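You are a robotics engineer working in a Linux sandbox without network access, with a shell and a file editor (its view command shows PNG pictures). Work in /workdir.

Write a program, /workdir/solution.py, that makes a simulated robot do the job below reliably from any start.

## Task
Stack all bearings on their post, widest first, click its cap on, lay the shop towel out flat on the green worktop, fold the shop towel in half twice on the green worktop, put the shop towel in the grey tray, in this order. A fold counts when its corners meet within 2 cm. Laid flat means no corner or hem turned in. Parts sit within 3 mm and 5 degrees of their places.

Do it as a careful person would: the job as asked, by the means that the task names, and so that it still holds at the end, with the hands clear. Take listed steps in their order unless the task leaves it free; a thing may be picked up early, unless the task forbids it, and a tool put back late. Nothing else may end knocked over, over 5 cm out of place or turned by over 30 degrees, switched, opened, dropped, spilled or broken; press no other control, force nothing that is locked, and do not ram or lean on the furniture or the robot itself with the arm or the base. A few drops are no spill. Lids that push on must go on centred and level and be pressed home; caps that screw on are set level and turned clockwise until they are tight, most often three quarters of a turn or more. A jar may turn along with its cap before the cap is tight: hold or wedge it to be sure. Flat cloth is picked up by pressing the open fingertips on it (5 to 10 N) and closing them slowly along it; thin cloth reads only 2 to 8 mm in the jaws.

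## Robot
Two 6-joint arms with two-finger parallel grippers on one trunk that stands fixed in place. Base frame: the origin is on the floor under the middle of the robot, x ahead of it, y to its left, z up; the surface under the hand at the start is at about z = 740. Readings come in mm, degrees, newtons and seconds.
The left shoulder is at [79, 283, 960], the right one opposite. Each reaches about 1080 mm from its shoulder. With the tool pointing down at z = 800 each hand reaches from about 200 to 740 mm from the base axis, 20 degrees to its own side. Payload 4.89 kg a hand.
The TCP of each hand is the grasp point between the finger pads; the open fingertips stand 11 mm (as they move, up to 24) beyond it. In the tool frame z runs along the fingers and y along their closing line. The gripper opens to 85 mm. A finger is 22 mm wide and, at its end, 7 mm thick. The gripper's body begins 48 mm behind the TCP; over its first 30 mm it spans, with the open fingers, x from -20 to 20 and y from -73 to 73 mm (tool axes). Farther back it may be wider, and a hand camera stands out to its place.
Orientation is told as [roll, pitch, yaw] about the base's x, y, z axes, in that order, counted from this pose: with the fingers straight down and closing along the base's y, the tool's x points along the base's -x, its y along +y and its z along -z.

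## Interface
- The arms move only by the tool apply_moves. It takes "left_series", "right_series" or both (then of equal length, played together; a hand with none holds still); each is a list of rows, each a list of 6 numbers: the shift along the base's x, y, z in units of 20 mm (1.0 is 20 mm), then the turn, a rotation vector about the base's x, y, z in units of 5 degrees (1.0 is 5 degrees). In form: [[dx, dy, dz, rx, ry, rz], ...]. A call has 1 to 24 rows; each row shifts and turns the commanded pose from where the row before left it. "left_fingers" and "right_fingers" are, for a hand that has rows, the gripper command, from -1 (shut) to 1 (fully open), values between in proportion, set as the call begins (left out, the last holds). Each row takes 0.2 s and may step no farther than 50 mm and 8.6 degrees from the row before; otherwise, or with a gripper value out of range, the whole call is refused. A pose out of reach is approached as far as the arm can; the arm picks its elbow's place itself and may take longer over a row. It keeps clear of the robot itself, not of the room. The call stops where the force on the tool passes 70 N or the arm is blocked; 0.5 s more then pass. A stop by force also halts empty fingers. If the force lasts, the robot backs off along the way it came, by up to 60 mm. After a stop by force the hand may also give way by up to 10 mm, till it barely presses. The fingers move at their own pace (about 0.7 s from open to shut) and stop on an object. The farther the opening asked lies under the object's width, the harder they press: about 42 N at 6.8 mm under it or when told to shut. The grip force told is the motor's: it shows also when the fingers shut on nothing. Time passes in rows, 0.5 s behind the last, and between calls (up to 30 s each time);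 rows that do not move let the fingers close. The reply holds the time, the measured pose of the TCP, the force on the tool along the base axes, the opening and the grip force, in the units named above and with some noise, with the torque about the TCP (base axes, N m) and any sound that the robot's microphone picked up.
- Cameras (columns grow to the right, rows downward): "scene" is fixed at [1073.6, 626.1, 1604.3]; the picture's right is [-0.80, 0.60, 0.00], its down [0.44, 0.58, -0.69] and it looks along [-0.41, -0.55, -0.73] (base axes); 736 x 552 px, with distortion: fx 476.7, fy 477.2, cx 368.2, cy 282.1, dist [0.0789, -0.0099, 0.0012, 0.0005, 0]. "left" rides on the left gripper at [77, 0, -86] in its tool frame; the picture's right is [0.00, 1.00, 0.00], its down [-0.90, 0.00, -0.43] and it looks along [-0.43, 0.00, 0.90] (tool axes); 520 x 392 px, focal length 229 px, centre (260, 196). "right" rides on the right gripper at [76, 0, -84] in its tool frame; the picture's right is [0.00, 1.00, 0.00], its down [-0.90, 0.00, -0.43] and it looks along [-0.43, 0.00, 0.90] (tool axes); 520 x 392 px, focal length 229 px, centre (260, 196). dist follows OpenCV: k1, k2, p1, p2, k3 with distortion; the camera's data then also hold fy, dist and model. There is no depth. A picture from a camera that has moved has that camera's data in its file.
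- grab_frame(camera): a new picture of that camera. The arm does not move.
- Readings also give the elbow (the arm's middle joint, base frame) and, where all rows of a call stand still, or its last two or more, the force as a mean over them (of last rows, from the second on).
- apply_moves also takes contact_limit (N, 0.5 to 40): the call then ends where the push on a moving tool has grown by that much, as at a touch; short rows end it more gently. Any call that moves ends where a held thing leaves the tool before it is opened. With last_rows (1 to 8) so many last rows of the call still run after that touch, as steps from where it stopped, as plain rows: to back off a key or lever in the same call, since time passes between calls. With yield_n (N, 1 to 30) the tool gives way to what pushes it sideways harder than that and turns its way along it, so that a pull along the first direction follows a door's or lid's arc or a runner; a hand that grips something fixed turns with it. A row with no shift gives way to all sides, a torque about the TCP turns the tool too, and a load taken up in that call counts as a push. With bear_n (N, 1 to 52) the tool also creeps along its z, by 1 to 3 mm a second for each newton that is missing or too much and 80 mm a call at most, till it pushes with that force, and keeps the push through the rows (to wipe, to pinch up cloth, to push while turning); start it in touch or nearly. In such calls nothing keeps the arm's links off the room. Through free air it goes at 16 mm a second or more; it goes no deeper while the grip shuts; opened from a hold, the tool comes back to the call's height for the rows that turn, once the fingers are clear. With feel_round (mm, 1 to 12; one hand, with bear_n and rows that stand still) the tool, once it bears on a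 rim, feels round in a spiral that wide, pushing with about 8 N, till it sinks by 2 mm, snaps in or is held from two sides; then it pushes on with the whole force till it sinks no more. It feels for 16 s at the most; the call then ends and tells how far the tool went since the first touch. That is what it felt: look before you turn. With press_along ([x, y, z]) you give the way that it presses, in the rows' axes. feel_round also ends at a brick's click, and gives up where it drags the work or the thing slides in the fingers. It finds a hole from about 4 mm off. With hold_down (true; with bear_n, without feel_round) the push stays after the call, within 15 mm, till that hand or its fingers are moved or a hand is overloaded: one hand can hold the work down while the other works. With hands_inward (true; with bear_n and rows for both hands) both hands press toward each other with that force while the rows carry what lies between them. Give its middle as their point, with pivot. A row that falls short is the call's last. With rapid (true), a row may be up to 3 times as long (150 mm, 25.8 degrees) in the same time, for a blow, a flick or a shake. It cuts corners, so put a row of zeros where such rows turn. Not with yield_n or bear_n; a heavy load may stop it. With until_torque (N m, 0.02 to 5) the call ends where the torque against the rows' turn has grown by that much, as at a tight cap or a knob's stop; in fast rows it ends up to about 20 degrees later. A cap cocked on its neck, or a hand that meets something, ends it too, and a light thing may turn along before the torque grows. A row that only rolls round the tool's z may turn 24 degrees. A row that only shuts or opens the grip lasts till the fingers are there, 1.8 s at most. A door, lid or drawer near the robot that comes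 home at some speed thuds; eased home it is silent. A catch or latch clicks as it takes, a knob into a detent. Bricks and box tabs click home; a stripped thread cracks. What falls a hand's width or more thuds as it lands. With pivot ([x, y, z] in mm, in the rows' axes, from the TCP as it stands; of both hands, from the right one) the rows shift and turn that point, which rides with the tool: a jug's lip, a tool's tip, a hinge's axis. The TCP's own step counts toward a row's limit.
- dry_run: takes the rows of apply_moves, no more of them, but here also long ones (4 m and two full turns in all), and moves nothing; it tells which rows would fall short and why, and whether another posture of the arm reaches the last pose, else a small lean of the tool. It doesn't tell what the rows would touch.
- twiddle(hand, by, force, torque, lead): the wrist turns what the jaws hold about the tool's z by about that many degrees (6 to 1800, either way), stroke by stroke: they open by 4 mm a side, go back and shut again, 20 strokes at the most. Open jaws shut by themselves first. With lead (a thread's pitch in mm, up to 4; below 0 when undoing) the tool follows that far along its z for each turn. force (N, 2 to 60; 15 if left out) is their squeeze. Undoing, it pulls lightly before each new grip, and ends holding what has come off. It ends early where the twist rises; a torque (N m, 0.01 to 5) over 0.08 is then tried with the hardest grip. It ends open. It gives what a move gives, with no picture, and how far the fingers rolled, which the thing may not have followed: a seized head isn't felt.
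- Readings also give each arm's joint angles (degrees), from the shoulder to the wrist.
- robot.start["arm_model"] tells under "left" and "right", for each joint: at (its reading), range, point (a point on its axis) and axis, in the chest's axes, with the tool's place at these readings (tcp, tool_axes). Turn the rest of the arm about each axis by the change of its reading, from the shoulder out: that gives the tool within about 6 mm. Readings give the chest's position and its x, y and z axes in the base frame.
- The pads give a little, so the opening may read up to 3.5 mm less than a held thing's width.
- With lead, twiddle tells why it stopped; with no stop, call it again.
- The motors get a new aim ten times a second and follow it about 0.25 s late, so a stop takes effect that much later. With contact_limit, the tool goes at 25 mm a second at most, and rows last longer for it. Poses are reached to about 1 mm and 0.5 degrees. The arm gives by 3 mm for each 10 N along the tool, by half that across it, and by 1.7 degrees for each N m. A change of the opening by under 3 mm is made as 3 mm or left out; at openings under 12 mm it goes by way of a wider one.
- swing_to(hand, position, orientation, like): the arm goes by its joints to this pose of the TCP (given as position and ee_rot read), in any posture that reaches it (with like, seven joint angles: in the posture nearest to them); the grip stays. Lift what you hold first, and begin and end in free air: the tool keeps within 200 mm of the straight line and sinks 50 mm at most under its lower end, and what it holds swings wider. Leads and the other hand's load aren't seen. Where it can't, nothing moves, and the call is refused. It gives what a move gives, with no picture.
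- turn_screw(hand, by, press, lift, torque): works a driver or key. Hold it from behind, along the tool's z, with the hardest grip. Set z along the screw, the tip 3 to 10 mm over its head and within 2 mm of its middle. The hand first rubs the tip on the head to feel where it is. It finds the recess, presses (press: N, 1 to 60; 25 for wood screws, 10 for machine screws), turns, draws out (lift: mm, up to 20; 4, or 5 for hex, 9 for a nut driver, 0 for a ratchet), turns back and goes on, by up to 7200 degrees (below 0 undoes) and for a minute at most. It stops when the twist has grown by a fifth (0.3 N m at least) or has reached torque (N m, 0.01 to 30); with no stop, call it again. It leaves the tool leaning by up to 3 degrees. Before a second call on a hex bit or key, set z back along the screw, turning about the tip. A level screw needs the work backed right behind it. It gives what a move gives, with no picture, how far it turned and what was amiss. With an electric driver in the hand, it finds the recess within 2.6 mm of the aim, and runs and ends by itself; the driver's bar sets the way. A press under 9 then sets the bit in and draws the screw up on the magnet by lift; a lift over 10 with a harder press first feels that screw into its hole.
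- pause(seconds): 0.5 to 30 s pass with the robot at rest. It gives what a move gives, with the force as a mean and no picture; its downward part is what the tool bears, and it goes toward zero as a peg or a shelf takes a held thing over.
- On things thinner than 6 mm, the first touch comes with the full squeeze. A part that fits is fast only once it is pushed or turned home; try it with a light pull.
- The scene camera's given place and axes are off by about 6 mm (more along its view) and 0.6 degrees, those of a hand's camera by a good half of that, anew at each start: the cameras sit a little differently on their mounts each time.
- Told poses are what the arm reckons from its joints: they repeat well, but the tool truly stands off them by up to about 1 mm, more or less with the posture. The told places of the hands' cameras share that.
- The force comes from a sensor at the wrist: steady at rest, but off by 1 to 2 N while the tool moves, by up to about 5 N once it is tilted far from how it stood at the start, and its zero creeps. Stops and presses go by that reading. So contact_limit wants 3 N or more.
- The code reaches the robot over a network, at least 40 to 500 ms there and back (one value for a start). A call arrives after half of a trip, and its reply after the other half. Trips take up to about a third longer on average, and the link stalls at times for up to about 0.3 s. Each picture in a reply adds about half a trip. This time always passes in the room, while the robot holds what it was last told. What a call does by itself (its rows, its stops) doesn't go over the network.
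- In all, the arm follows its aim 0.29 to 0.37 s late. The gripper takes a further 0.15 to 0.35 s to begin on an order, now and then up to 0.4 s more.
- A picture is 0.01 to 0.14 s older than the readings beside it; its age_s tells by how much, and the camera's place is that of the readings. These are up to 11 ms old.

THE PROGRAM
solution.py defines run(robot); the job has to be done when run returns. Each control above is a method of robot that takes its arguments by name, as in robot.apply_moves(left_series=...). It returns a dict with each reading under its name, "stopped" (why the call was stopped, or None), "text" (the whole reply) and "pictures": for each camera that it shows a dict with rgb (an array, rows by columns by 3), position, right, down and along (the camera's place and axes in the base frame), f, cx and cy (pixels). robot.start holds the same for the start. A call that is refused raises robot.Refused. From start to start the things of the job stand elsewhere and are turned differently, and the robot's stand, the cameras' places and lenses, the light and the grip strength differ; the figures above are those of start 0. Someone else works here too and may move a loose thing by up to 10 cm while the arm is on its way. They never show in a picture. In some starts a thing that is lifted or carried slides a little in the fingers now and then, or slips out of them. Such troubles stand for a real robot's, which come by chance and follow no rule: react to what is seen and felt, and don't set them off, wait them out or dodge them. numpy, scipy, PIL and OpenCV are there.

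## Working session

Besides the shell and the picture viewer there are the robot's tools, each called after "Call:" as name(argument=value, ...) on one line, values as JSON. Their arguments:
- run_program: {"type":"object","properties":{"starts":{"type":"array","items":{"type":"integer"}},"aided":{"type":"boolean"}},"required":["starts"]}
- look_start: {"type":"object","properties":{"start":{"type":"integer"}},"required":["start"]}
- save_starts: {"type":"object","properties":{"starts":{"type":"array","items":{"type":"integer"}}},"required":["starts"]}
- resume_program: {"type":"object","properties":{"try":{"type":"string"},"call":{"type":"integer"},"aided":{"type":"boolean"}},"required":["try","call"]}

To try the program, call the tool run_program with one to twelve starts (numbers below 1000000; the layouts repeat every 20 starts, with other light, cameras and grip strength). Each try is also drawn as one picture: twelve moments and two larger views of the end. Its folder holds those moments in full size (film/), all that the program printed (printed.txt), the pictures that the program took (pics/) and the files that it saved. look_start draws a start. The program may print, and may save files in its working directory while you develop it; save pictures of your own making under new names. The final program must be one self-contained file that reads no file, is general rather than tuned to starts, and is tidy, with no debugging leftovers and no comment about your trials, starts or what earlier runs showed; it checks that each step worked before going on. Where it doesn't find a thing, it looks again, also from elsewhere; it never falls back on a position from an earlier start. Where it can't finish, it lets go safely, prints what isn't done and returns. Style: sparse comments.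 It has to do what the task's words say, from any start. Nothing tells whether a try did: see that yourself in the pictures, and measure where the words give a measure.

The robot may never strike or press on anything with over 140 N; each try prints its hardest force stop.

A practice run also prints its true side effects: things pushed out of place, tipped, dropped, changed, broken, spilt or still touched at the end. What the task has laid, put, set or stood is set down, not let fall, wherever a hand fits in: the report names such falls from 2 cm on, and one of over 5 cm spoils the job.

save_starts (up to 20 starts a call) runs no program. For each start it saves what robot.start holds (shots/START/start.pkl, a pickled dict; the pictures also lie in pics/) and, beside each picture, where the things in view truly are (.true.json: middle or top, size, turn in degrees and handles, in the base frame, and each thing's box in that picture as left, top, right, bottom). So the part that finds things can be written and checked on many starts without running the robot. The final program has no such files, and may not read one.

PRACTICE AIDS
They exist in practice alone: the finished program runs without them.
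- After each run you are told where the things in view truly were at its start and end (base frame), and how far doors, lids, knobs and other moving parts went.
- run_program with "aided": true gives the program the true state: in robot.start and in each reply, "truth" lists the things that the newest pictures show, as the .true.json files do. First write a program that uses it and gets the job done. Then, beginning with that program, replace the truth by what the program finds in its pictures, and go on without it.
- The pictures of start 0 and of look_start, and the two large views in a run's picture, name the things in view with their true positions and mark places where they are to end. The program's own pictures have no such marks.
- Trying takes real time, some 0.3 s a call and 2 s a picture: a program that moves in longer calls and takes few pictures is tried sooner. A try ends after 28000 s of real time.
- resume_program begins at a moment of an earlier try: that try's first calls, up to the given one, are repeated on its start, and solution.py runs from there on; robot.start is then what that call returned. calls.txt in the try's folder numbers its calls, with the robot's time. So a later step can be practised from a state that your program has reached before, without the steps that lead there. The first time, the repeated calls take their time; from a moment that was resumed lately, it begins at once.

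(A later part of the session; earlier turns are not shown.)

```bash
cd /workdir; cat src/p0_head.py src/p1_rig.py src/p2_view.py
```

```text
"""Stack the bearings, cap the post, then flatten, fold and put away the shop towel."""
import itertools
from types import SimpleNamespace as Item

import cv2
import numpy as np
from scipy import ndimage
from scipy.optimize import least_squares, linear_sum_assignment
from scipy.signal import fftconvolve
from scipy.spatial.transform import Rotation

HANDS = ("left", "right")
SIDE = {"left": 1, "right": -1}
FINGERS_DOWN = np.diag([-1.0, 1.0, -1.0])
UP = np.array([0.0, 0.0, 1.0])
TOP = 740.0


class Unfinished(Exception):
    """A step of the job cannot be completed."""


def norm(v):
    return float(np.linalg.norm(v))


def unit(v):
    return np.asarray(v, float) / max(norm(v), 1e-9)


def wrap(angle, period=360.0):
    return (angle + period / 2) % period - period / 2


def heading(v):
    return float(np.degrees(np.arctan2(v[1], v[0])))


def direction(angle):
    return np.array([np.cos(np.radians(angle)), np.sin(np.radians(angle))])


def perp(v):
    return np.array([-v[1], v[0]])


def pose(xy, z, yaw=0.0, pitch=0.0, roll=0.0):
    return np.array([xy[0], xy[1], z, roll, pitch, yaw], float)


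def axes(p):
    return Rotation.from_euler("xyz", p[3:], degrees=True).as_matrix() @ FINGERS_DOWN


def oriented(position, tool, yaw):
    """The pose with these tool axes, its yaw counted near a given one."""
    angles = Rotation.from_matrix(tool @ FINGERS_DOWN).as_euler("xyz", degrees=True)
    return np.r_[position, angles[:2], yaw + wrap(angles[2] - yaw)]


def placed(p, grasped, point):
    """The pose moved so that a point given in the tool frame comes to a place."""
    return np.r_[point - axes(p) @ grasped, p[3:]]


def slant(normal):
    return float(np.degrees(np.arccos(np.clip(normal[2], -1, 1))))


def shifted(p, dx=0.0, dy=0.0, dz=0.0):
    return p + np.array([dx, dy, dz, 0, 0, 0])


def at_height(p, z):
    return shifted(p, dz=z - p[2])


def eased(n):
    t = np.arange(1, n + 1) / n
    return t - 0.7 * np.sin(2 * np.pi * t) / (2 * np.pi)


def tip_reach(opening):
    """How far the fingertips stand beyond the TCP; they swing on 57 mm links."""
    return 57 * np.sqrt(1 - (opening / 114 - 0.105) ** 2) - 32.7


def tips(p, opening=0.0):
    return p[:3] + tip_reach(opening) * axes(p)[:, 2]


def by_tips(xy, z, yaw, pitch=0.0, roll=0.0):
    """The pose that brings the shut fingertips to a point."""
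    p = pose(xy, z, yaw, pitch, roll)
    return shifted(p, *(-tip_reach(0) * axes(p)[:, 2]))


def backed(p, distance):
    return shifted(p, *(-distance * axes(p)[:, 2]))


def turned(v, angle):
    return v[0] * direction(angle) + v[1] * direction(angle + 90)


# Balls that wrap a hand above its fingers: middles in the tool frame, and radii.
HAND_BALLS = np.array([(0, 0, -15, 22), (0, 48, -62, 27), (0, -48, -62, 27), (0, 0, -110, 48), (0, 0, -170, 50),
                       (0, 0, -230, 55), (50, 0, -110, 25), (77, 0, -92, 27)], float)


def balls(p):
    return p[:3] + HAND_BALLS[:, :3] @ axes(p).T


def hands_apart(left, right):
    gaps = np.linalg.norm(balls(left)[:, None] - balls(right), axis=-1) - HAND_BALLS[:, 3:] - HAND_BALLS[:, 3]
    return gaps.min() > 6


class Rig:
    """The two arms, driven by absolute poses [x, y, z, roll, pitch, yaw]."""

    def __init__(self, robot):
        self.robot = robot
        self.state = robot.start
        self.sounds = ""
        self.mount = {hand: np.zeros(6) for hand in HANDS}

    def pose(self, hand):
        p = np.array([*self.state[hand + "_position"], *self.state[hand + "_ee_rot"]], float)
        arm = -SIDE[hand] * self.state[hand + "_joint angles"][0]
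        p[5] = arm + wrap(p[5] - arm)
        return p

    def opening(self, hand):
        return self.state[hand + "_opening"]

    def force(self, hand):
        return np.array(self.state.get(hand + "_mean force", self.state[hand + "_ft_force"]), float)

    @staticmethod
    def neutral_yaw(hand, xy):
        """The yaw at which the wrist is in the middle of its travel."""
        arm = np.asarray(xy[:2]) - (60, 420 * SIDE[hand])
        return heading(arm) + SIDE[hand] * np.degrees(np.arcsin(min(0.9, 127 / norm(arm))))

    def rows(self, ways, step, turn):
        """Rows that take each hand through its poses, all hands in step."""
        ways = {hand: [self.pose(hand), *np.atleast_2d(way)] for hand, way in ways.items()}
        rows = {hand: [] for hand in ways}
        for k in range(len(next(iter(ways.values()))) - 1):
            legs = [way[k + 1] - way[k] for way in ways.values()]
            n = int(max(np.ceil(max(norm(d[:3]) / step, 1.15 * norm(d[3:]) / turn, 1)) for d in legs))
            for hand, way in ways.items():
                points = np.linspace(way[k], way[k + 1], n + 1)
                    twist = Rotation.from_matrix(axes(b) @ axes(a).T).as_rotvec(degrees=True)
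                    rows[hand].append([float(v) for v in (*(b[:3] - a[:3]) / 20, *twist / 5)])
        return rows

    def play(self, rows, fingers=None, **options):
        count = len(next(iter(rows.values())))
        for first in range(0, count, 24):
            call = {hand + "_series": series[first:first + 24] for hand, series in rows.items()}
            for hand, opening in (fingers or {}).items():
                call[hand + "_fingers"] = float(np.clip(opening / 42.5 - 1, -1, 1))
            self.state = self.robot.apply_moves(**call, **options)
            self.sounds += str(self.state.get("heard", ""))
            dbg_move(self, rows, fingers, options)
            if self.state["stopped"]:
                return False
        return True

    def move(self, ways, fingers=None, step=48.0, turn=8.4, **options):
        """True unless the move was stopped on the way."""
        return self.play(self.rows(ways, step, turn), fingers, **options)

    def travel(self, ways, fingers=None):
        """A brisk move through free air; True if every hand got there."""
        self.move(ways, fingers, step=70.0, turn=18.0, rapid=True)
        return self.arrived(ways)

    def follow(self, ways):
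        """Moves along paths to their ends, even if a hand loses its load on the way."""
        for _ in range(3):
            self.move(ways)
            if self.arrived(ways):
                return True
            gone = np.argmin(sum(np.linalg.norm(np.array(way) - self.pose(hand), axis=1) for hand, way in ways.items()))
            ways = {hand: way[min(gone + 1, len(way) - 1):] for hand, way in ways.items()}
        return False

    def arrived(self, ways, within=8.0):
        return all(norm(self.pose(hand) - np.atleast_2d(way)[-1]) < within for hand, way in ways.items())

    def stay(self, hands, rows=1, fingers=None, **options):
        return self.play({hand: [[0.0] * 6] * rows for hand in hands}, fingers, **options)

    def grip(self, fingers, **options):
        return self.stay(fingers, 1, fingers, **options)

    def reaches(self, ways):
        """Whether the arms could follow these poses, clear of each other."""
        legs = len(np.atleast_2d(next(iter(ways.values()))))
        left, right = (np.vstack([self.pose(hand), ways.get(hand, [self.pose(hand)] * legs)]) for hand in HANDS)
        for k, t in itertools.product(range(legs), (0.25, 0.5, 0.75, 1.0)):
            if not hands_apart(left[k] + t * (left[k + 1] - left[k]), right[k] + t * (right[k + 1] - right[k])):
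                dbg("   hands meet", k, t)
                return False
        for step, turn in ((150, 45), (300, 90), (900, 170)):
            rows = self.rows(ways, step, turn)
            if len(next(iter(rows.values()))) <= max(24, legs):
                break
        try:
            reply = self.robot.dry_run(**{hand + "_series": series for hand, series in rows.items()})
        except self.robot.Refused:
            return False
        dbg_if("fall short" in reply["text"], "   dry:", reply["text"][:170])
        return "fall short" not in reply["text"]

    def calibrate(self, hand):
        """Finds how the hand's camera sits; the fingers must be fully open."""
        self.mount[hand] = np.zeros(6)
        mount = self.look(hand).mount_error()
        if mount is not None:
            self.mount[hand] = mount
        return mount is not None

    def look(self, hand):
        reply = self.robot.grab_frame(camera=hand)
        dbg_truth(reply)
        return View(reply["pictures"][hand], self.pose(hand), self.opening(hand)).remounted(self.mount[hand])


# Edges of a finger pad in the tool frame: their ends, and the side that looks brighter.
PAD_EDGES = (((11.2, 43.95, -23), (11.2, 43.95, 8), (0, 1, 0)),
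             ((11.2, 49.17, -23), (11.2, 49.17, -3), (0, -1, 0)),
             ((11.2, 45.2, -26.45), (11.2, 48.0, -26.45), (0, 0, 1)),
             ((-7, 42.5, 10.72), (7, 42.5, 10.72), (0, 0, 1)),
             ((-10.48, 42.5, -20), (-10.48, 42.5, 6), (-1, 0, 0)))
# Half of the open gripper's outline in its camera's picture, from the middle column.
GRIPPER = np.array([(0, 350), (-68, 350), (-66, 215), (-108, 215), (-160, 276), (-262, 294), (-262, 400)])


def slope(image, pixels, normals):
    """How much an image rises over one pixel along the normals."""
    ends = [pixels + way * normals for way in (0.5, -0.5)]
    high, low = (ndimage.map_coordinates(image, [p[..., 1], p[..., 0]], order=3, mode="nearest", prefilter=False)
                 for p in ends)
    return high - low


class View:
    """A picture from a hand camera, with the geometry to go between pixels and the base frame."""

    def __init__(self, picture, tool, opening):
        self.picture, self.tool, self.opening = picture, tool, opening
        self.rgb = np.asarray(picture["rgb"])
        self.cache = None
        self.free = np.pad(np.full(np.subtract(self.rgb.shape[:2], 2), 255, np.uint8), 1)
        cv2.fillPoly(self.free, [np.vstack([GRIPPER, GRIPPER[::-1] * (-1, 1)]) + (260, 0)], 0)
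        self.focal = np.array([picture["f"], picture.get("fy", picture["f"])], float)
        self.centre = np.array([picture["cx"], picture["cy"]], float) - 0.5
        self.origin = np.array(picture["position"], float)
        self.frame = np.array([picture["right"], picture["down"], picture["along"]], float)

    def remounted(self, mount):
        """The same picture for a camera shifted (mm) and turned (degrees) in its own axes."""
        view = View(self.picture, self.tool, self.opening)
        view.origin = view.origin + mount[:3] @ view.frame
        view.frame = Rotation.from_rotvec(mount[3:], degrees=True).as_matrix().T @ view.frame
        return view

    def mount_error(self):
        """How the camera sits on its mount, from the edges of the fully open finger pads in the picture."""
        points, along, brighter = [], [], []
        for mirror in (np.array([1, 1, 1]), np.array([1, -1, 1])):
            for a, b, normal in PAD_EDGES:
                for point in np.linspace(a, b, 7):
                    points.append(self.tool[:3] + axes(self.tool) @ (point * mirror))
                    along.append(axes(self.tool) @ (unit(np.subtract(b, a)) * mirror))
                    brighter.append(axes(self.tool) @ (normal * mirror))
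        points = np.array(points)
        pixels = self.project(points)
        normals = np.array([unit(perp(t)) for t in self.project(points + along) - pixels])
        normals *= np.sign(((self.project(points + brighter) - pixels) * normals).sum(1))[:, None]
        grey = cv2.GaussianBlur(self.rgb.astype(np.float32).mean(-1), (0, 0), 0.7)
        shifts = np.array(list(itertools.product(range(-20, 21), repeat=2)))
        for finger in np.split(np.arange(len(points)), 2):
            fits = np.clip(slope(grey, pixels[finger] + shifts[:, None], normals[finger]), -8, 8).sum(1)
            pixels[finger] += shifts[fits.argmax()]
        mount = np.zeros(6)
        for reach in (2.5, 1.5, 1.5):
            steps = np.arange(-reach, reach + 0.01, 0.05)
            profile = slope(grey, pixels[:, None] + steps[:, None] * normals[:, None], normals[:, None])
            peak = profile.argmax(1)
            clear = (peak > 0) & (peak < len(steps) - 1) & (profile.max(1) > 2.5)
            seen = pixels + steps[peak][:, None] * normals

            def misfit(m):
                off = ((self.remounted(m).project(points) - seen) * normals).sum(1)
                return np.r_[off[clear] / 0.4, m / (2.5, 2.5, 4.5, 0.22, 0.22, 0.22)]

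            mount = least_squares(misfit, mount, loss="soft_l1").x
            pixels = self.remounted(mount).project(points)
        return mount if clear.mean() > 0.75 else None

    def project(self, points):
        local = (np.asarray(points, float) - self.origin) @ self.frame.T
        return self.centre + self.focal * local[..., :2] / np.maximum(local[..., 2:], 1e-3)

    def on_plane(self, pixels, z):
        flat = (np.asarray(pixels, float) - self.centre) / self.focal
        rays = np.concatenate([flat, np.ones_like(flat[..., :1])], -1) @ self.frame
        return self.origin + rays * ((z - self.origin[2]) / np.minimum(rays[..., 2:], -1e-3))

    def hide(self, point, radius):
        """Leaves a held thing out of the picture."""
        size = radius * self.focal[0] / norm(point - self.origin)
        cv2.circle(self.free, [int(v) for v in self.project(point)], int(size), 0, -1)
        self.cache = None

    def tones(self):
        """Smoothed logarithms of the colours; not a number where the gripper is in the way."""
        if self.cache is None:
            self.cache = np.log(cv2.GaussianBlur(self.rgb.astype(np.float32), (0, 0), 0.6) + 30)
            self.cache[self.free == 0] = np.nan
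        return self.cache

    def sample(self, points, image=None, mode=cv2.INTER_LINEAR):
        pixels = np.clip(self.project(points), -9, 2000).astype(np.float32)
        return cv2.remap(self.rgb if image is None else image, pixels[..., 0], pixels[..., 1], mode, None, cv2.BORDER_REPLICATE)


class Plan:
    """A top view of a level plane, put together from views; rows run along x, columns along y."""

    def __init__(self, views, low, high, z, scale=1.0):
        self.low, self.scale = np.array(low, float), scale
        grid = np.meshgrid(*(np.arange(a, b, scale) for a, b in zip(low, high)), indexing="ij")
        points = np.stack([*grid, np.full(grid[0].shape, float(z))], -1).astype(np.float32)
        total = np.zeros(points.shape, np.float32)
        weight = np.zeros(points.shape[:2], np.float32)
        for view in views:
            fade = np.clip(cv2.distanceTransform(view.free, cv2.DIST_L2, 3) / 12, 0, 1)
            near = (300 / np.linalg.norm(points - view.origin, axis=-1)) ** 24
            share = (view.sample(points, fade) ** 3 * near).astype(np.float32)
            total += share[..., None] * view.sample(points, mode=cv2.INTER_CUBIC)
            weight += share
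        self.seen = weight > 1e-20
        self.rgb = total / np.maximum(weight, 1e-20)[..., None]

    def place(self, cells):
        return self.low + np.asarray(cells, float) * self.scale

    def cell(self, xy):
        return (np.asarray(xy, float) - self.low) / self.scale

    def values(self, image, xy):
        cells = self.cell(xy)
        return ndimage.map_coordinates(image, [cells[..., 0], cells[..., 1]], order=1, output=float)

    def outline(self, mask):
        contours = cv2.findContours(mask.astype(np.uint8), cv2.RETR_EXTERNAL, cv2.CHAIN_APPROX_NONE)[0]
        return self.place(max(contours, key=cv2.contourArea)[:, 0, ::-1])


def chroma(rgb, blur=1.0):
    """Red against green, green against blue (both as shares of the brightness), and the brightness."""
    f = cv2.GaussianBlur(np.asarray(rgb, np.float32), (0, 0), blur)
    light = f.sum(-1) + 15
    return (f[..., 0] - f[..., 1]) / light, (f[..., 1] - f[..., 2]) / light, light / 3


def morph(mask, operation, size):
    disc = cv2.getStructuringElement(cv2.MORPH_ELLIPSE, (int(size) | 1, int(size) | 1))
    return cv2.morphologyEx(mask.astype(np.uint8), operation, disc) > 0


def largest(mask):
    labels, count = ndimage.label(mask)
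    if count == 0:
        return mask
    return labels == 1 + np.argmax(np.bincount(labels.ravel())[1:])


def rectangle(points):
    """The smallest rectangle round the points: middle, unit axes (the first nearest to x), sides."""
    centre, sides, angle = cv2.minAreaRect(np.asarray(points, np.float32))
    first = direction(wrap(angle, 90))
    if abs(first @ direction(angle)) < 0.7:
        sides = sides[::-1]
    return Item(centre=np.array(centre), axes=np.array([first, perp(first)]), sides=np.array(sides))


def edge_strength(view, points, normals, reach=0.0):
    """The colour step across runs of four points of each guessed outline; not a number where hidden."""
    half = max(reach, 0.8 * norm(points[0].mean(0) - view.origin) / view.focal[0])
    step = view.sample(points + half * normals, view.tones()) - view.sample(points - half * normals, view.tones())
    return np.sqrt(np.linalg.norm(step.reshape(len(points), -1, 4, 3).mean(2), axis=-1))


def support(strengths):
    """The mean strength along each guess, lower where little of it is seen."""
    strengths = np.hstack(strengths)
    return np.nansum(strengths, 1) / np.maximum(np.isfinite(strengths).sum(1), 24)


def climb(score, start, spread, rounds=12, count=150):
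    """A random search that closes in on the best guess; gives it and its score."""
    chance = np.random.default_rng(0)
    middle, scatter = np.array(start, float), np.diag(np.square(spread)) + 1e-9
    best = middle
    for _ in range(rounds):
        guesses = np.vstack([best, middle, chance.multivariate_normal(middle, scatter, count, check_valid="ignore")])
        values = score(guesses)
        good = guesses[np.argsort(-values)[:count // 12]]
        scatter = 0.25 * scatter + 0.75 * (good - middle).T @ (good - middle) / len(good)
        middle, best = good.mean(0), good[0]
    return best, float(values.max())
```

```bash
cd /workdir; cat src/p3_parts.py
```

```text
# Each seal's look is given in logarithms: red over green, green over blue, brightness.
BEARINGS = [Item(name=name + "-sealed bearing", width=width, bore=bore, height=height, seal=seal)
            for name, width, bore, height, seal in (
                ("white", 55, 30, 13, (0.01, 0.02, 5.6)), ("black", 52, 25, 15, (0.04, 0.05, 4.6)),
                ("blue", 47, 20, 14, (-0.18, -0.3, 5.0)), ("red", 40, 17, 12, (0.58, 0.08, 4.95)),
                ("green", 35, 15, 11, (-0.22, 0.2, 4.8)), ("orange", 32, 12, 10, (0.33, 0.36, 5.25)),
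                ("brown", 26, 10, 8, (0.15, 0.1, 4.95)))]
CAP = Item(name="cap", width=24, height=18)
POST = Item(width=80, foot=14, tip=96, outline=((40, 0), (28, 42), (20, 65), (16, 102)))
BOARD = Item(sides=np.array([320.0, 210.0]), height=9)
TRAY = Item(sides=np.array([271.0, 271.0]), height=34, floor=4)
DECK = TOP + BOARD.height


def spokes(normals, count=32):
    """Unit vectors all round each normal."""
    u = np.cross(np.where(abs(normals[:, 1:2]) < 0.9, (0, 1, 0), (1, 0, 0)), normals)
    u /= np.linalg.norm(u, axis=1, keepdims=True)
    angles = np.linspace(0, 2 * np.pi, count, endpoint=False)[:, None]
    return u[:, None] * np.cos(angles) + np.cross(normals, u)[:, None] * np.sin(angles)


def leaning(slopes):
    normals = np.c_[slopes, np.ones(len(slopes))]
    return normals / np.linalg.norm(normals, axis=1, keepdims=True)


def face_support(views, part, guesses):
    """How well a bearing's four circles and its seal show, for guesses of the middle and slope of its face."""
    radii = (part.bore + (part.width - part.bore) * np.array([0, 0.28, 0.715, 1])) / 2 + (0.7, 0, 0, -0.5)
    round_about = spokes(leaning(guesses[:, 3:]))
    out = np.tile(round_about, (1, 4, 1))
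    points = guesses[:, None, :3] + np.repeat(radii, 32)[:, None] * out
    seal = guesses[:, None, :3] + radii[1:3].mean() * round_about
    tones = np.hstack([view.sample(seal, view.tones()) for view in views])
    looks = np.dstack([-np.diff(tones), tones.mean(-1)])
    likeness = np.clip(0.5 - np.linalg.norm((looks - part.seal) * (1, 1, 0.3), axis=-1), 0, 0.42)
    return support([edge_strength(view, points, out) for view in views]) + 0.8 * support([likeness])


def fit_face(views, part, top, spread, normal=UP, rounds=12):
    """The middle and the normal of a bearing's upper face near a guess, and how clearly it shows."""
    shift, rise, tilt = spread
    start, spread = np.r_[top, normal[:2] / normal[2]], np.array([shift, shift, rise, tilt, tilt])
    best, score = climb(lambda guesses: face_support(views, part, guesses)
                        - 0.002 * np.square((guesses - start) / spread).sum(1), start, spread, rounds)
    normal = leaning(best[None, 3:])[0]
    return Item(part=part, top=best[:3], foot=best[:3] - part.height * normal, normal=normal, score=score)


def round_spots(views, low, high, count):
    """Places that circular edges run round, the clearest first."""
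    offsets = np.arange(-27, 28)[:, None] + 1j * np.arange(-27, 28)
    kernel = np.exp(-2j * np.angle(offsets)) * ((abs(offsets) > 3) & (abs(offsets) < 27)) / (abs(offsets) + 3)
    heat = 0
    for view in views:
        plan = Plan([view], low, high, DECK + 11)
        tones = np.log(cv2.GaussianBlur(plan.rgb, (0, 0), 0.7) + 30)
        edges = ((np.gradient(tones, axis=0) + 1j * np.gradient(tones, axis=1)) ** 2).sum(-1)
        edges *= morph(plan.seen, cv2.MORPH_ERODE, 7) / np.sqrt(abs(edges) + 0.002)
        heat = np.maximum(heat, ndimage.gaussian_filter(fftconvolve(edges, kernel, "same").real, 1.0))
    peaks = np.argwhere((heat == ndimage.maximum_filter(heat, 31)) & (heat > 2.0))
    return plan.place(sorted(peaks, key=lambda cell: -heat[tuple(cell)])[:count])


COMPASS = np.array([direction(angle) for angle in range(0, 360, 15)])


def cap_patch(view, near, within):
    """The cap's yellow patch in a view: where it lies, and how far it extends each way in pixels; or None."""
    tones = np.log(cv2.GaussianBlur(view.rgb.astype(np.float32), (0, 0), 0.6) + 15)
    yellow, red = tones[..., 1] - tones[..., 2], tones[..., 0] - tones[..., 1]
    labels, count = ndimage.label(morph((yellow > 0.58) & (red > -0.05) & (red < 0.5 * yellow), cv2.MORPH_OPEN, 3))
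    for label in 1 + np.argsort(-np.bincount(labels.ravel(), minlength=count + 1)[1:])[:8]:
        patch = labels == label
        place = view.on_plane(np.argwhere(patch).mean(0)[::-1], near[2])
        area = patch.sum() * (norm(place - view.origin) / view.focal[0]) ** 2
        about = morph(patch, cv2.MORPH_DILATE, 7)
        if norm(place - near) < within and 230 < area < 1100 and view.free[patch].all():
            level = (np.median(yellow[patch]) + np.median(yellow[morph(about, cv2.MORPH_DILATE, 5) & ~about])) / 2
            fine = cv2.resize((yellow - level) * about - 0.1 * ~about, None, fx=3, fy=3)
            pixels = (np.argwhere(largest(fine > 0))[:, ::-1] - 1) / 3
            return Item(place=place, extents=(pixels @ COMPASS.T).max(0) + 0.1)
    return None


def fit_cap(views, near, within, axes_to_try=(UP,)):
    """The cap's middle and axis from its outlines, or None; the axis may yet point to either end."""
    seen = [(view, patch) for view in views if (patch := cap_patch(view, near, within))]
    if not seen:
        return None
    rims = np.array([(12, 7.8), (10.8, 9), (12, -7.8), (10.8, -9)])

    def misfit(guess):
        axis = unit(guess[3:])
        points = (guess[:3] + rims[:, :1, None] * spokes(axis[None]) + rims[:, 1:, None] * axis).reshape(-1, 3)
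        off = [(view.project(points) @ COMPASS.T).max(0) - patch.extents for view, patch in seen]
        return np.r_[np.concatenate(off) / 0.4, norm(guess[3:]) - 1, (guess[2] - near[2]) / 4]

    fits = [least_squares(misfit, np.r_[seen[0][1].place, unit(axis + (0.05, 0.03, 0.02))], loss="soft_l1", max_nfev=40)
            for axis in axes_to_try]
    best = min(fits, key=lambda fit: fit.cost)
    return cap_at(best.x[:3], unit(best.x[3:]) * np.copysign(1, best.x[5]), best.cost / len(best.fun))


def cap_at(centre, normal, misfit=0.0):
    half = CAP.height / 2 * normal
    return Item(part=CAP, centre=centre, normal=normal, top=centre + half, foot=centre - half, misfit=misfit)


def closed_end_first(views, cap):
    """The cap with its normal pointing out of the closed end, as told by the end that is seen best."""
    view, way = max(itertools.product(views, (1, -1)), key=lambda c: c[1] * unit(c[0].origin - cap.centre) @ cap.normal)
    end = cap.centre + way * CAP.height / 2 * cap.normal
    light = view.sample(end + np.array([1.5, 3.0, 6.5, 8.0])[:, None, None] * spokes(cap.normal[None]), view.tones())
    light = light[..., :2].mean(-1)
    contrast = np.nanmean(abs(light[:2] - np.nanmedian(light[2:])))
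    dbg("   end contrast", contrast, way, way * unit(view.origin - cap.centre) @ cap.normal)
    return cap_at(cap.centre, cap.normal * (-way if contrast > 0.09 else way), cap.misfit)


def fit_post(views, place, spread=1.5):
    """Where the post's blue foot stands near a guess of the middle of its top, and how clearly its rim shows."""
    out = spokes(UP[None], 64)

    def score(guesses):
        rim = np.c_[guesses, np.full(len(guesses), place[2] - 0.5)][:, None] + POST.width / 2 * out
        steps = []
        for view in views:
            points = rim - (POST.foot - 1) * UP * (((view.origin - rim) * out).sum(-1, keepdims=True) > 0)
            half = 1.0 * norm(place - view.origin) / view.focal[0]
            step = view.sample(points + half * out, view.tones()) - view.sample(points - half * out, view.tones())
            steps.append(np.clip(step[..., 0] - step[..., 2], 0, None))
        return support(steps)

    best, clarity = climb(score, place[:2], (spread, spread), 8)
    return np.r_[best, place[2]], clarity


def blue_disc(plan):
    """The middle of the patch that looks most like the post's foot."""
    red, yellow, _ = chroma(plan.rgb)
    blue = (red + yellow < -0.015) & (yellow < 0.01) & plan.seen
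    reach = int(62 / plan.scale)
    radius = plan.scale * np.hypot(*np.ogrid[-reach:reach + 1, -reach:reach + 1])
    kernel = 1.0 * ((radius > 24) & (radius < POST.width / 2)) - 0.5 * ((radius > 44) & (radius < 62))
    heat = fftconvolve(blue * 1.0, kernel, "same")
    return plan.place(np.unravel_index(heat.argmax(), heat.shape))


def fit_box(views, sides, z, place):
    """A level rectangle of known size near a place."""
    along = np.linspace(-0.45, 0.45, 20)[:, None]
    normals = np.repeat([(1, 0), (0, 1), (-1, 0), (0, -1)], 20, 0)
    outline = (normals / 2 + np.tile(along, (4, 1)) * normals[:, ::-1]) * sides

    def score(guesses, reach):
        turn = np.exp(1j * np.radians(guesses[:, 2:]))
        points, out = (guesses[:, :2] @ (1, 1j))[:, None] + turn * (outline @ (1, 1j)), turn * (normals @ (1, 1j))
        points = np.dstack([points.real, points.imag, np.full(points.shape, z)])
        out = np.dstack([out.real, out.imag, 0 * out.real])
        steps = []
        for view in views:
            beyond, within = (view.sample(points + way * reach * out, view.tones()) for way in (1, -1))
            steps.append(np.clip((beyond - within) @ (-1.0, 1.2, -0.2), -0.1, 0.3))
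        return support(steps)

    best = max(([*place, yaw] for yaw in range(0, 180, 6)), key=lambda guess: score(np.array([guess]), 16)[0])
    for reach in (12, 5, 2):
        best = climb(lambda guesses: score(guesses, reach), best, (reach, reach, reach / 3), 6)[0]
    first = direction(best[2])
    return Item(centre=best[:2], axes=np.array([first, perp(first)]), sides=sides, yaw=best[2])


def outside(box, xy):
    """How far places lie outside a rectangle; below zero within it."""
    beyond = abs((np.asarray(xy)[..., :2] - box.centre) @ box.axes.T) - box.sides / 2
    return np.linalg.norm(np.maximum(beyond, 0), axis=-1) + np.minimum(beyond.max(-1), 0)


def greens(plan):
    red, yellow, _ = chroma(plan.rgb)
    return (yellow - red > 0.07) & (red < -0.015) & (yellow > 0.01) & plan.seen


class Bench:
    """Where the worktop and the fixed things on it are, from an overview."""

    def __init__(self, views):
        area = (120, -1000), (1150, 700), TOP, 2.0
        self.plan = plan = Plan(views, *area)
        bare = largest(morph(np.any([greens(Plan([view], *area)) for view in views], 0), cv2.MORPH_OPEN, 5))
        if bare.sum() < 4e4:
            raise Unfinished("the green worktop is not in sight")
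        cells = np.argwhere(bare)
        rows, columns = bare[bare.sum(1) > 100], bare[:, bare.sum(0) > 100]
        near = plan.place((np.percentile(columns.argmax(0), 25), np.percentile(rows.argmax(1), 25)))
        far = plan.place((cells[:, 0].max(), rows.shape[1] - np.percentile(rows[:, ::-1].argmax(1), 25)))
        self.front = near[0]
        self.worktop = Item(centre=(near + far) / 2, axes=np.eye(2), sides=far - near)
        self.places = plan.place(np.moveaxis(np.indices(bare.shape), 0, -1))
        covered = ~bare & (outside(self.worktop, self.places) < -6)
        red, yellow, _ = chroma(plan.rgb, 2)
        warmth = red + yellow - np.median((red + yellow)[bare])
        towel = morph((red > 0.1) & (yellow < 0.5 * red), cv2.MORPH_OPEN, 3)
        towel = morph(largest(morph(towel, cv2.MORPH_CLOSE, 11)), cv2.MORPH_DILATE, 25)
        self.board = fit_box(views, BOARD.sides, DECK, self.middle(covered & ~towel & (warmth > 0.085) & (yellow > 0.05)))
        self.tray = fit_box(views, TRAY.sides, TOP + TRAY.height, self.middle(covered & (abs(warmth - 0.03) < 0.05)))
        other = covered & ~towel & (outside(self.board, self.places) > 45) & (outside(self.tray, self.places) > 15)
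        self.room = 2.0 * ndimage.distance_transform_edt(~morph(other, cv2.MORPH_OPEN, 9))
        self.post = None
        self.find_post(views)

    def floor(self, xy):
        return DECK if outside(self.board, xy) < 0 else TOP

    def find_post(self, views):
        """Notes the middle of the top of the post's foot, if the views show it."""
        guess = blue_disc(Plan(views, self.board.centre - 270, self.board.centre + 270, DECK + POST.foot, 1.5))
        post, clarity = fit_post(views, np.r_[guess, self.floor(guess) + POST.foot], 3.0)
        dbg("   post", post, clarity)
        if clarity > 0.12:
            self.post = post
        elif self.post is None:
            raise Unfinished("the post is not in sight")
        return clarity > 0.12

    def gap(self, p, opening, loose=(), post=True):
        """How far a hand at this pose keeps off the things on the worktop; loose ones are (place, radius, top)."""
        pads = [(x, way * (opening / 2 + 3.5), tip_reach(opening) - back, 4)
                for way in (1, -1) for x in (-7, 0, 7) for back in (4, 16, 30)]
        shape = np.vstack([pads, HAND_BALLS[1:]])
        middles = p[:3] + shape[:, :3] @ axes(p).T
        xy = middles[:, :2]
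        if post:
            loose = [*loose, *((self.post, radius, self.post[2] + top) for radius, top in POST.outline)]
        things = [(outside(self.board, xy), DECK), (abs(outside(self.tray, xy) + 3) - 3, TOP + TRAY.height),
                  (self.plan.values(self.room, xy) + 0.5, TOP + 60),
                  *((np.linalg.norm(xy - place[:2], axis=1) - radius, top) for place, radius, top in loose)]
        return min((np.hypot(np.maximum(aside, 0), np.maximum(middles[:, 2] - top, 0)) - shape[:, 3]).min()
                   for aside, top in things)

    def clear(self, p, opening):
        return self.gap(p, opening) > 0.5

    def middle(self, mask):
        mask = ndimage.binary_fill_holes(largest(morph(mask, cv2.MORPH_OPEN, 5)))
        if mask.sum() < 4000:
            raise Unfinished("the board or the tray is not in sight")
        return rectangle(self.places[mask]).centre
```

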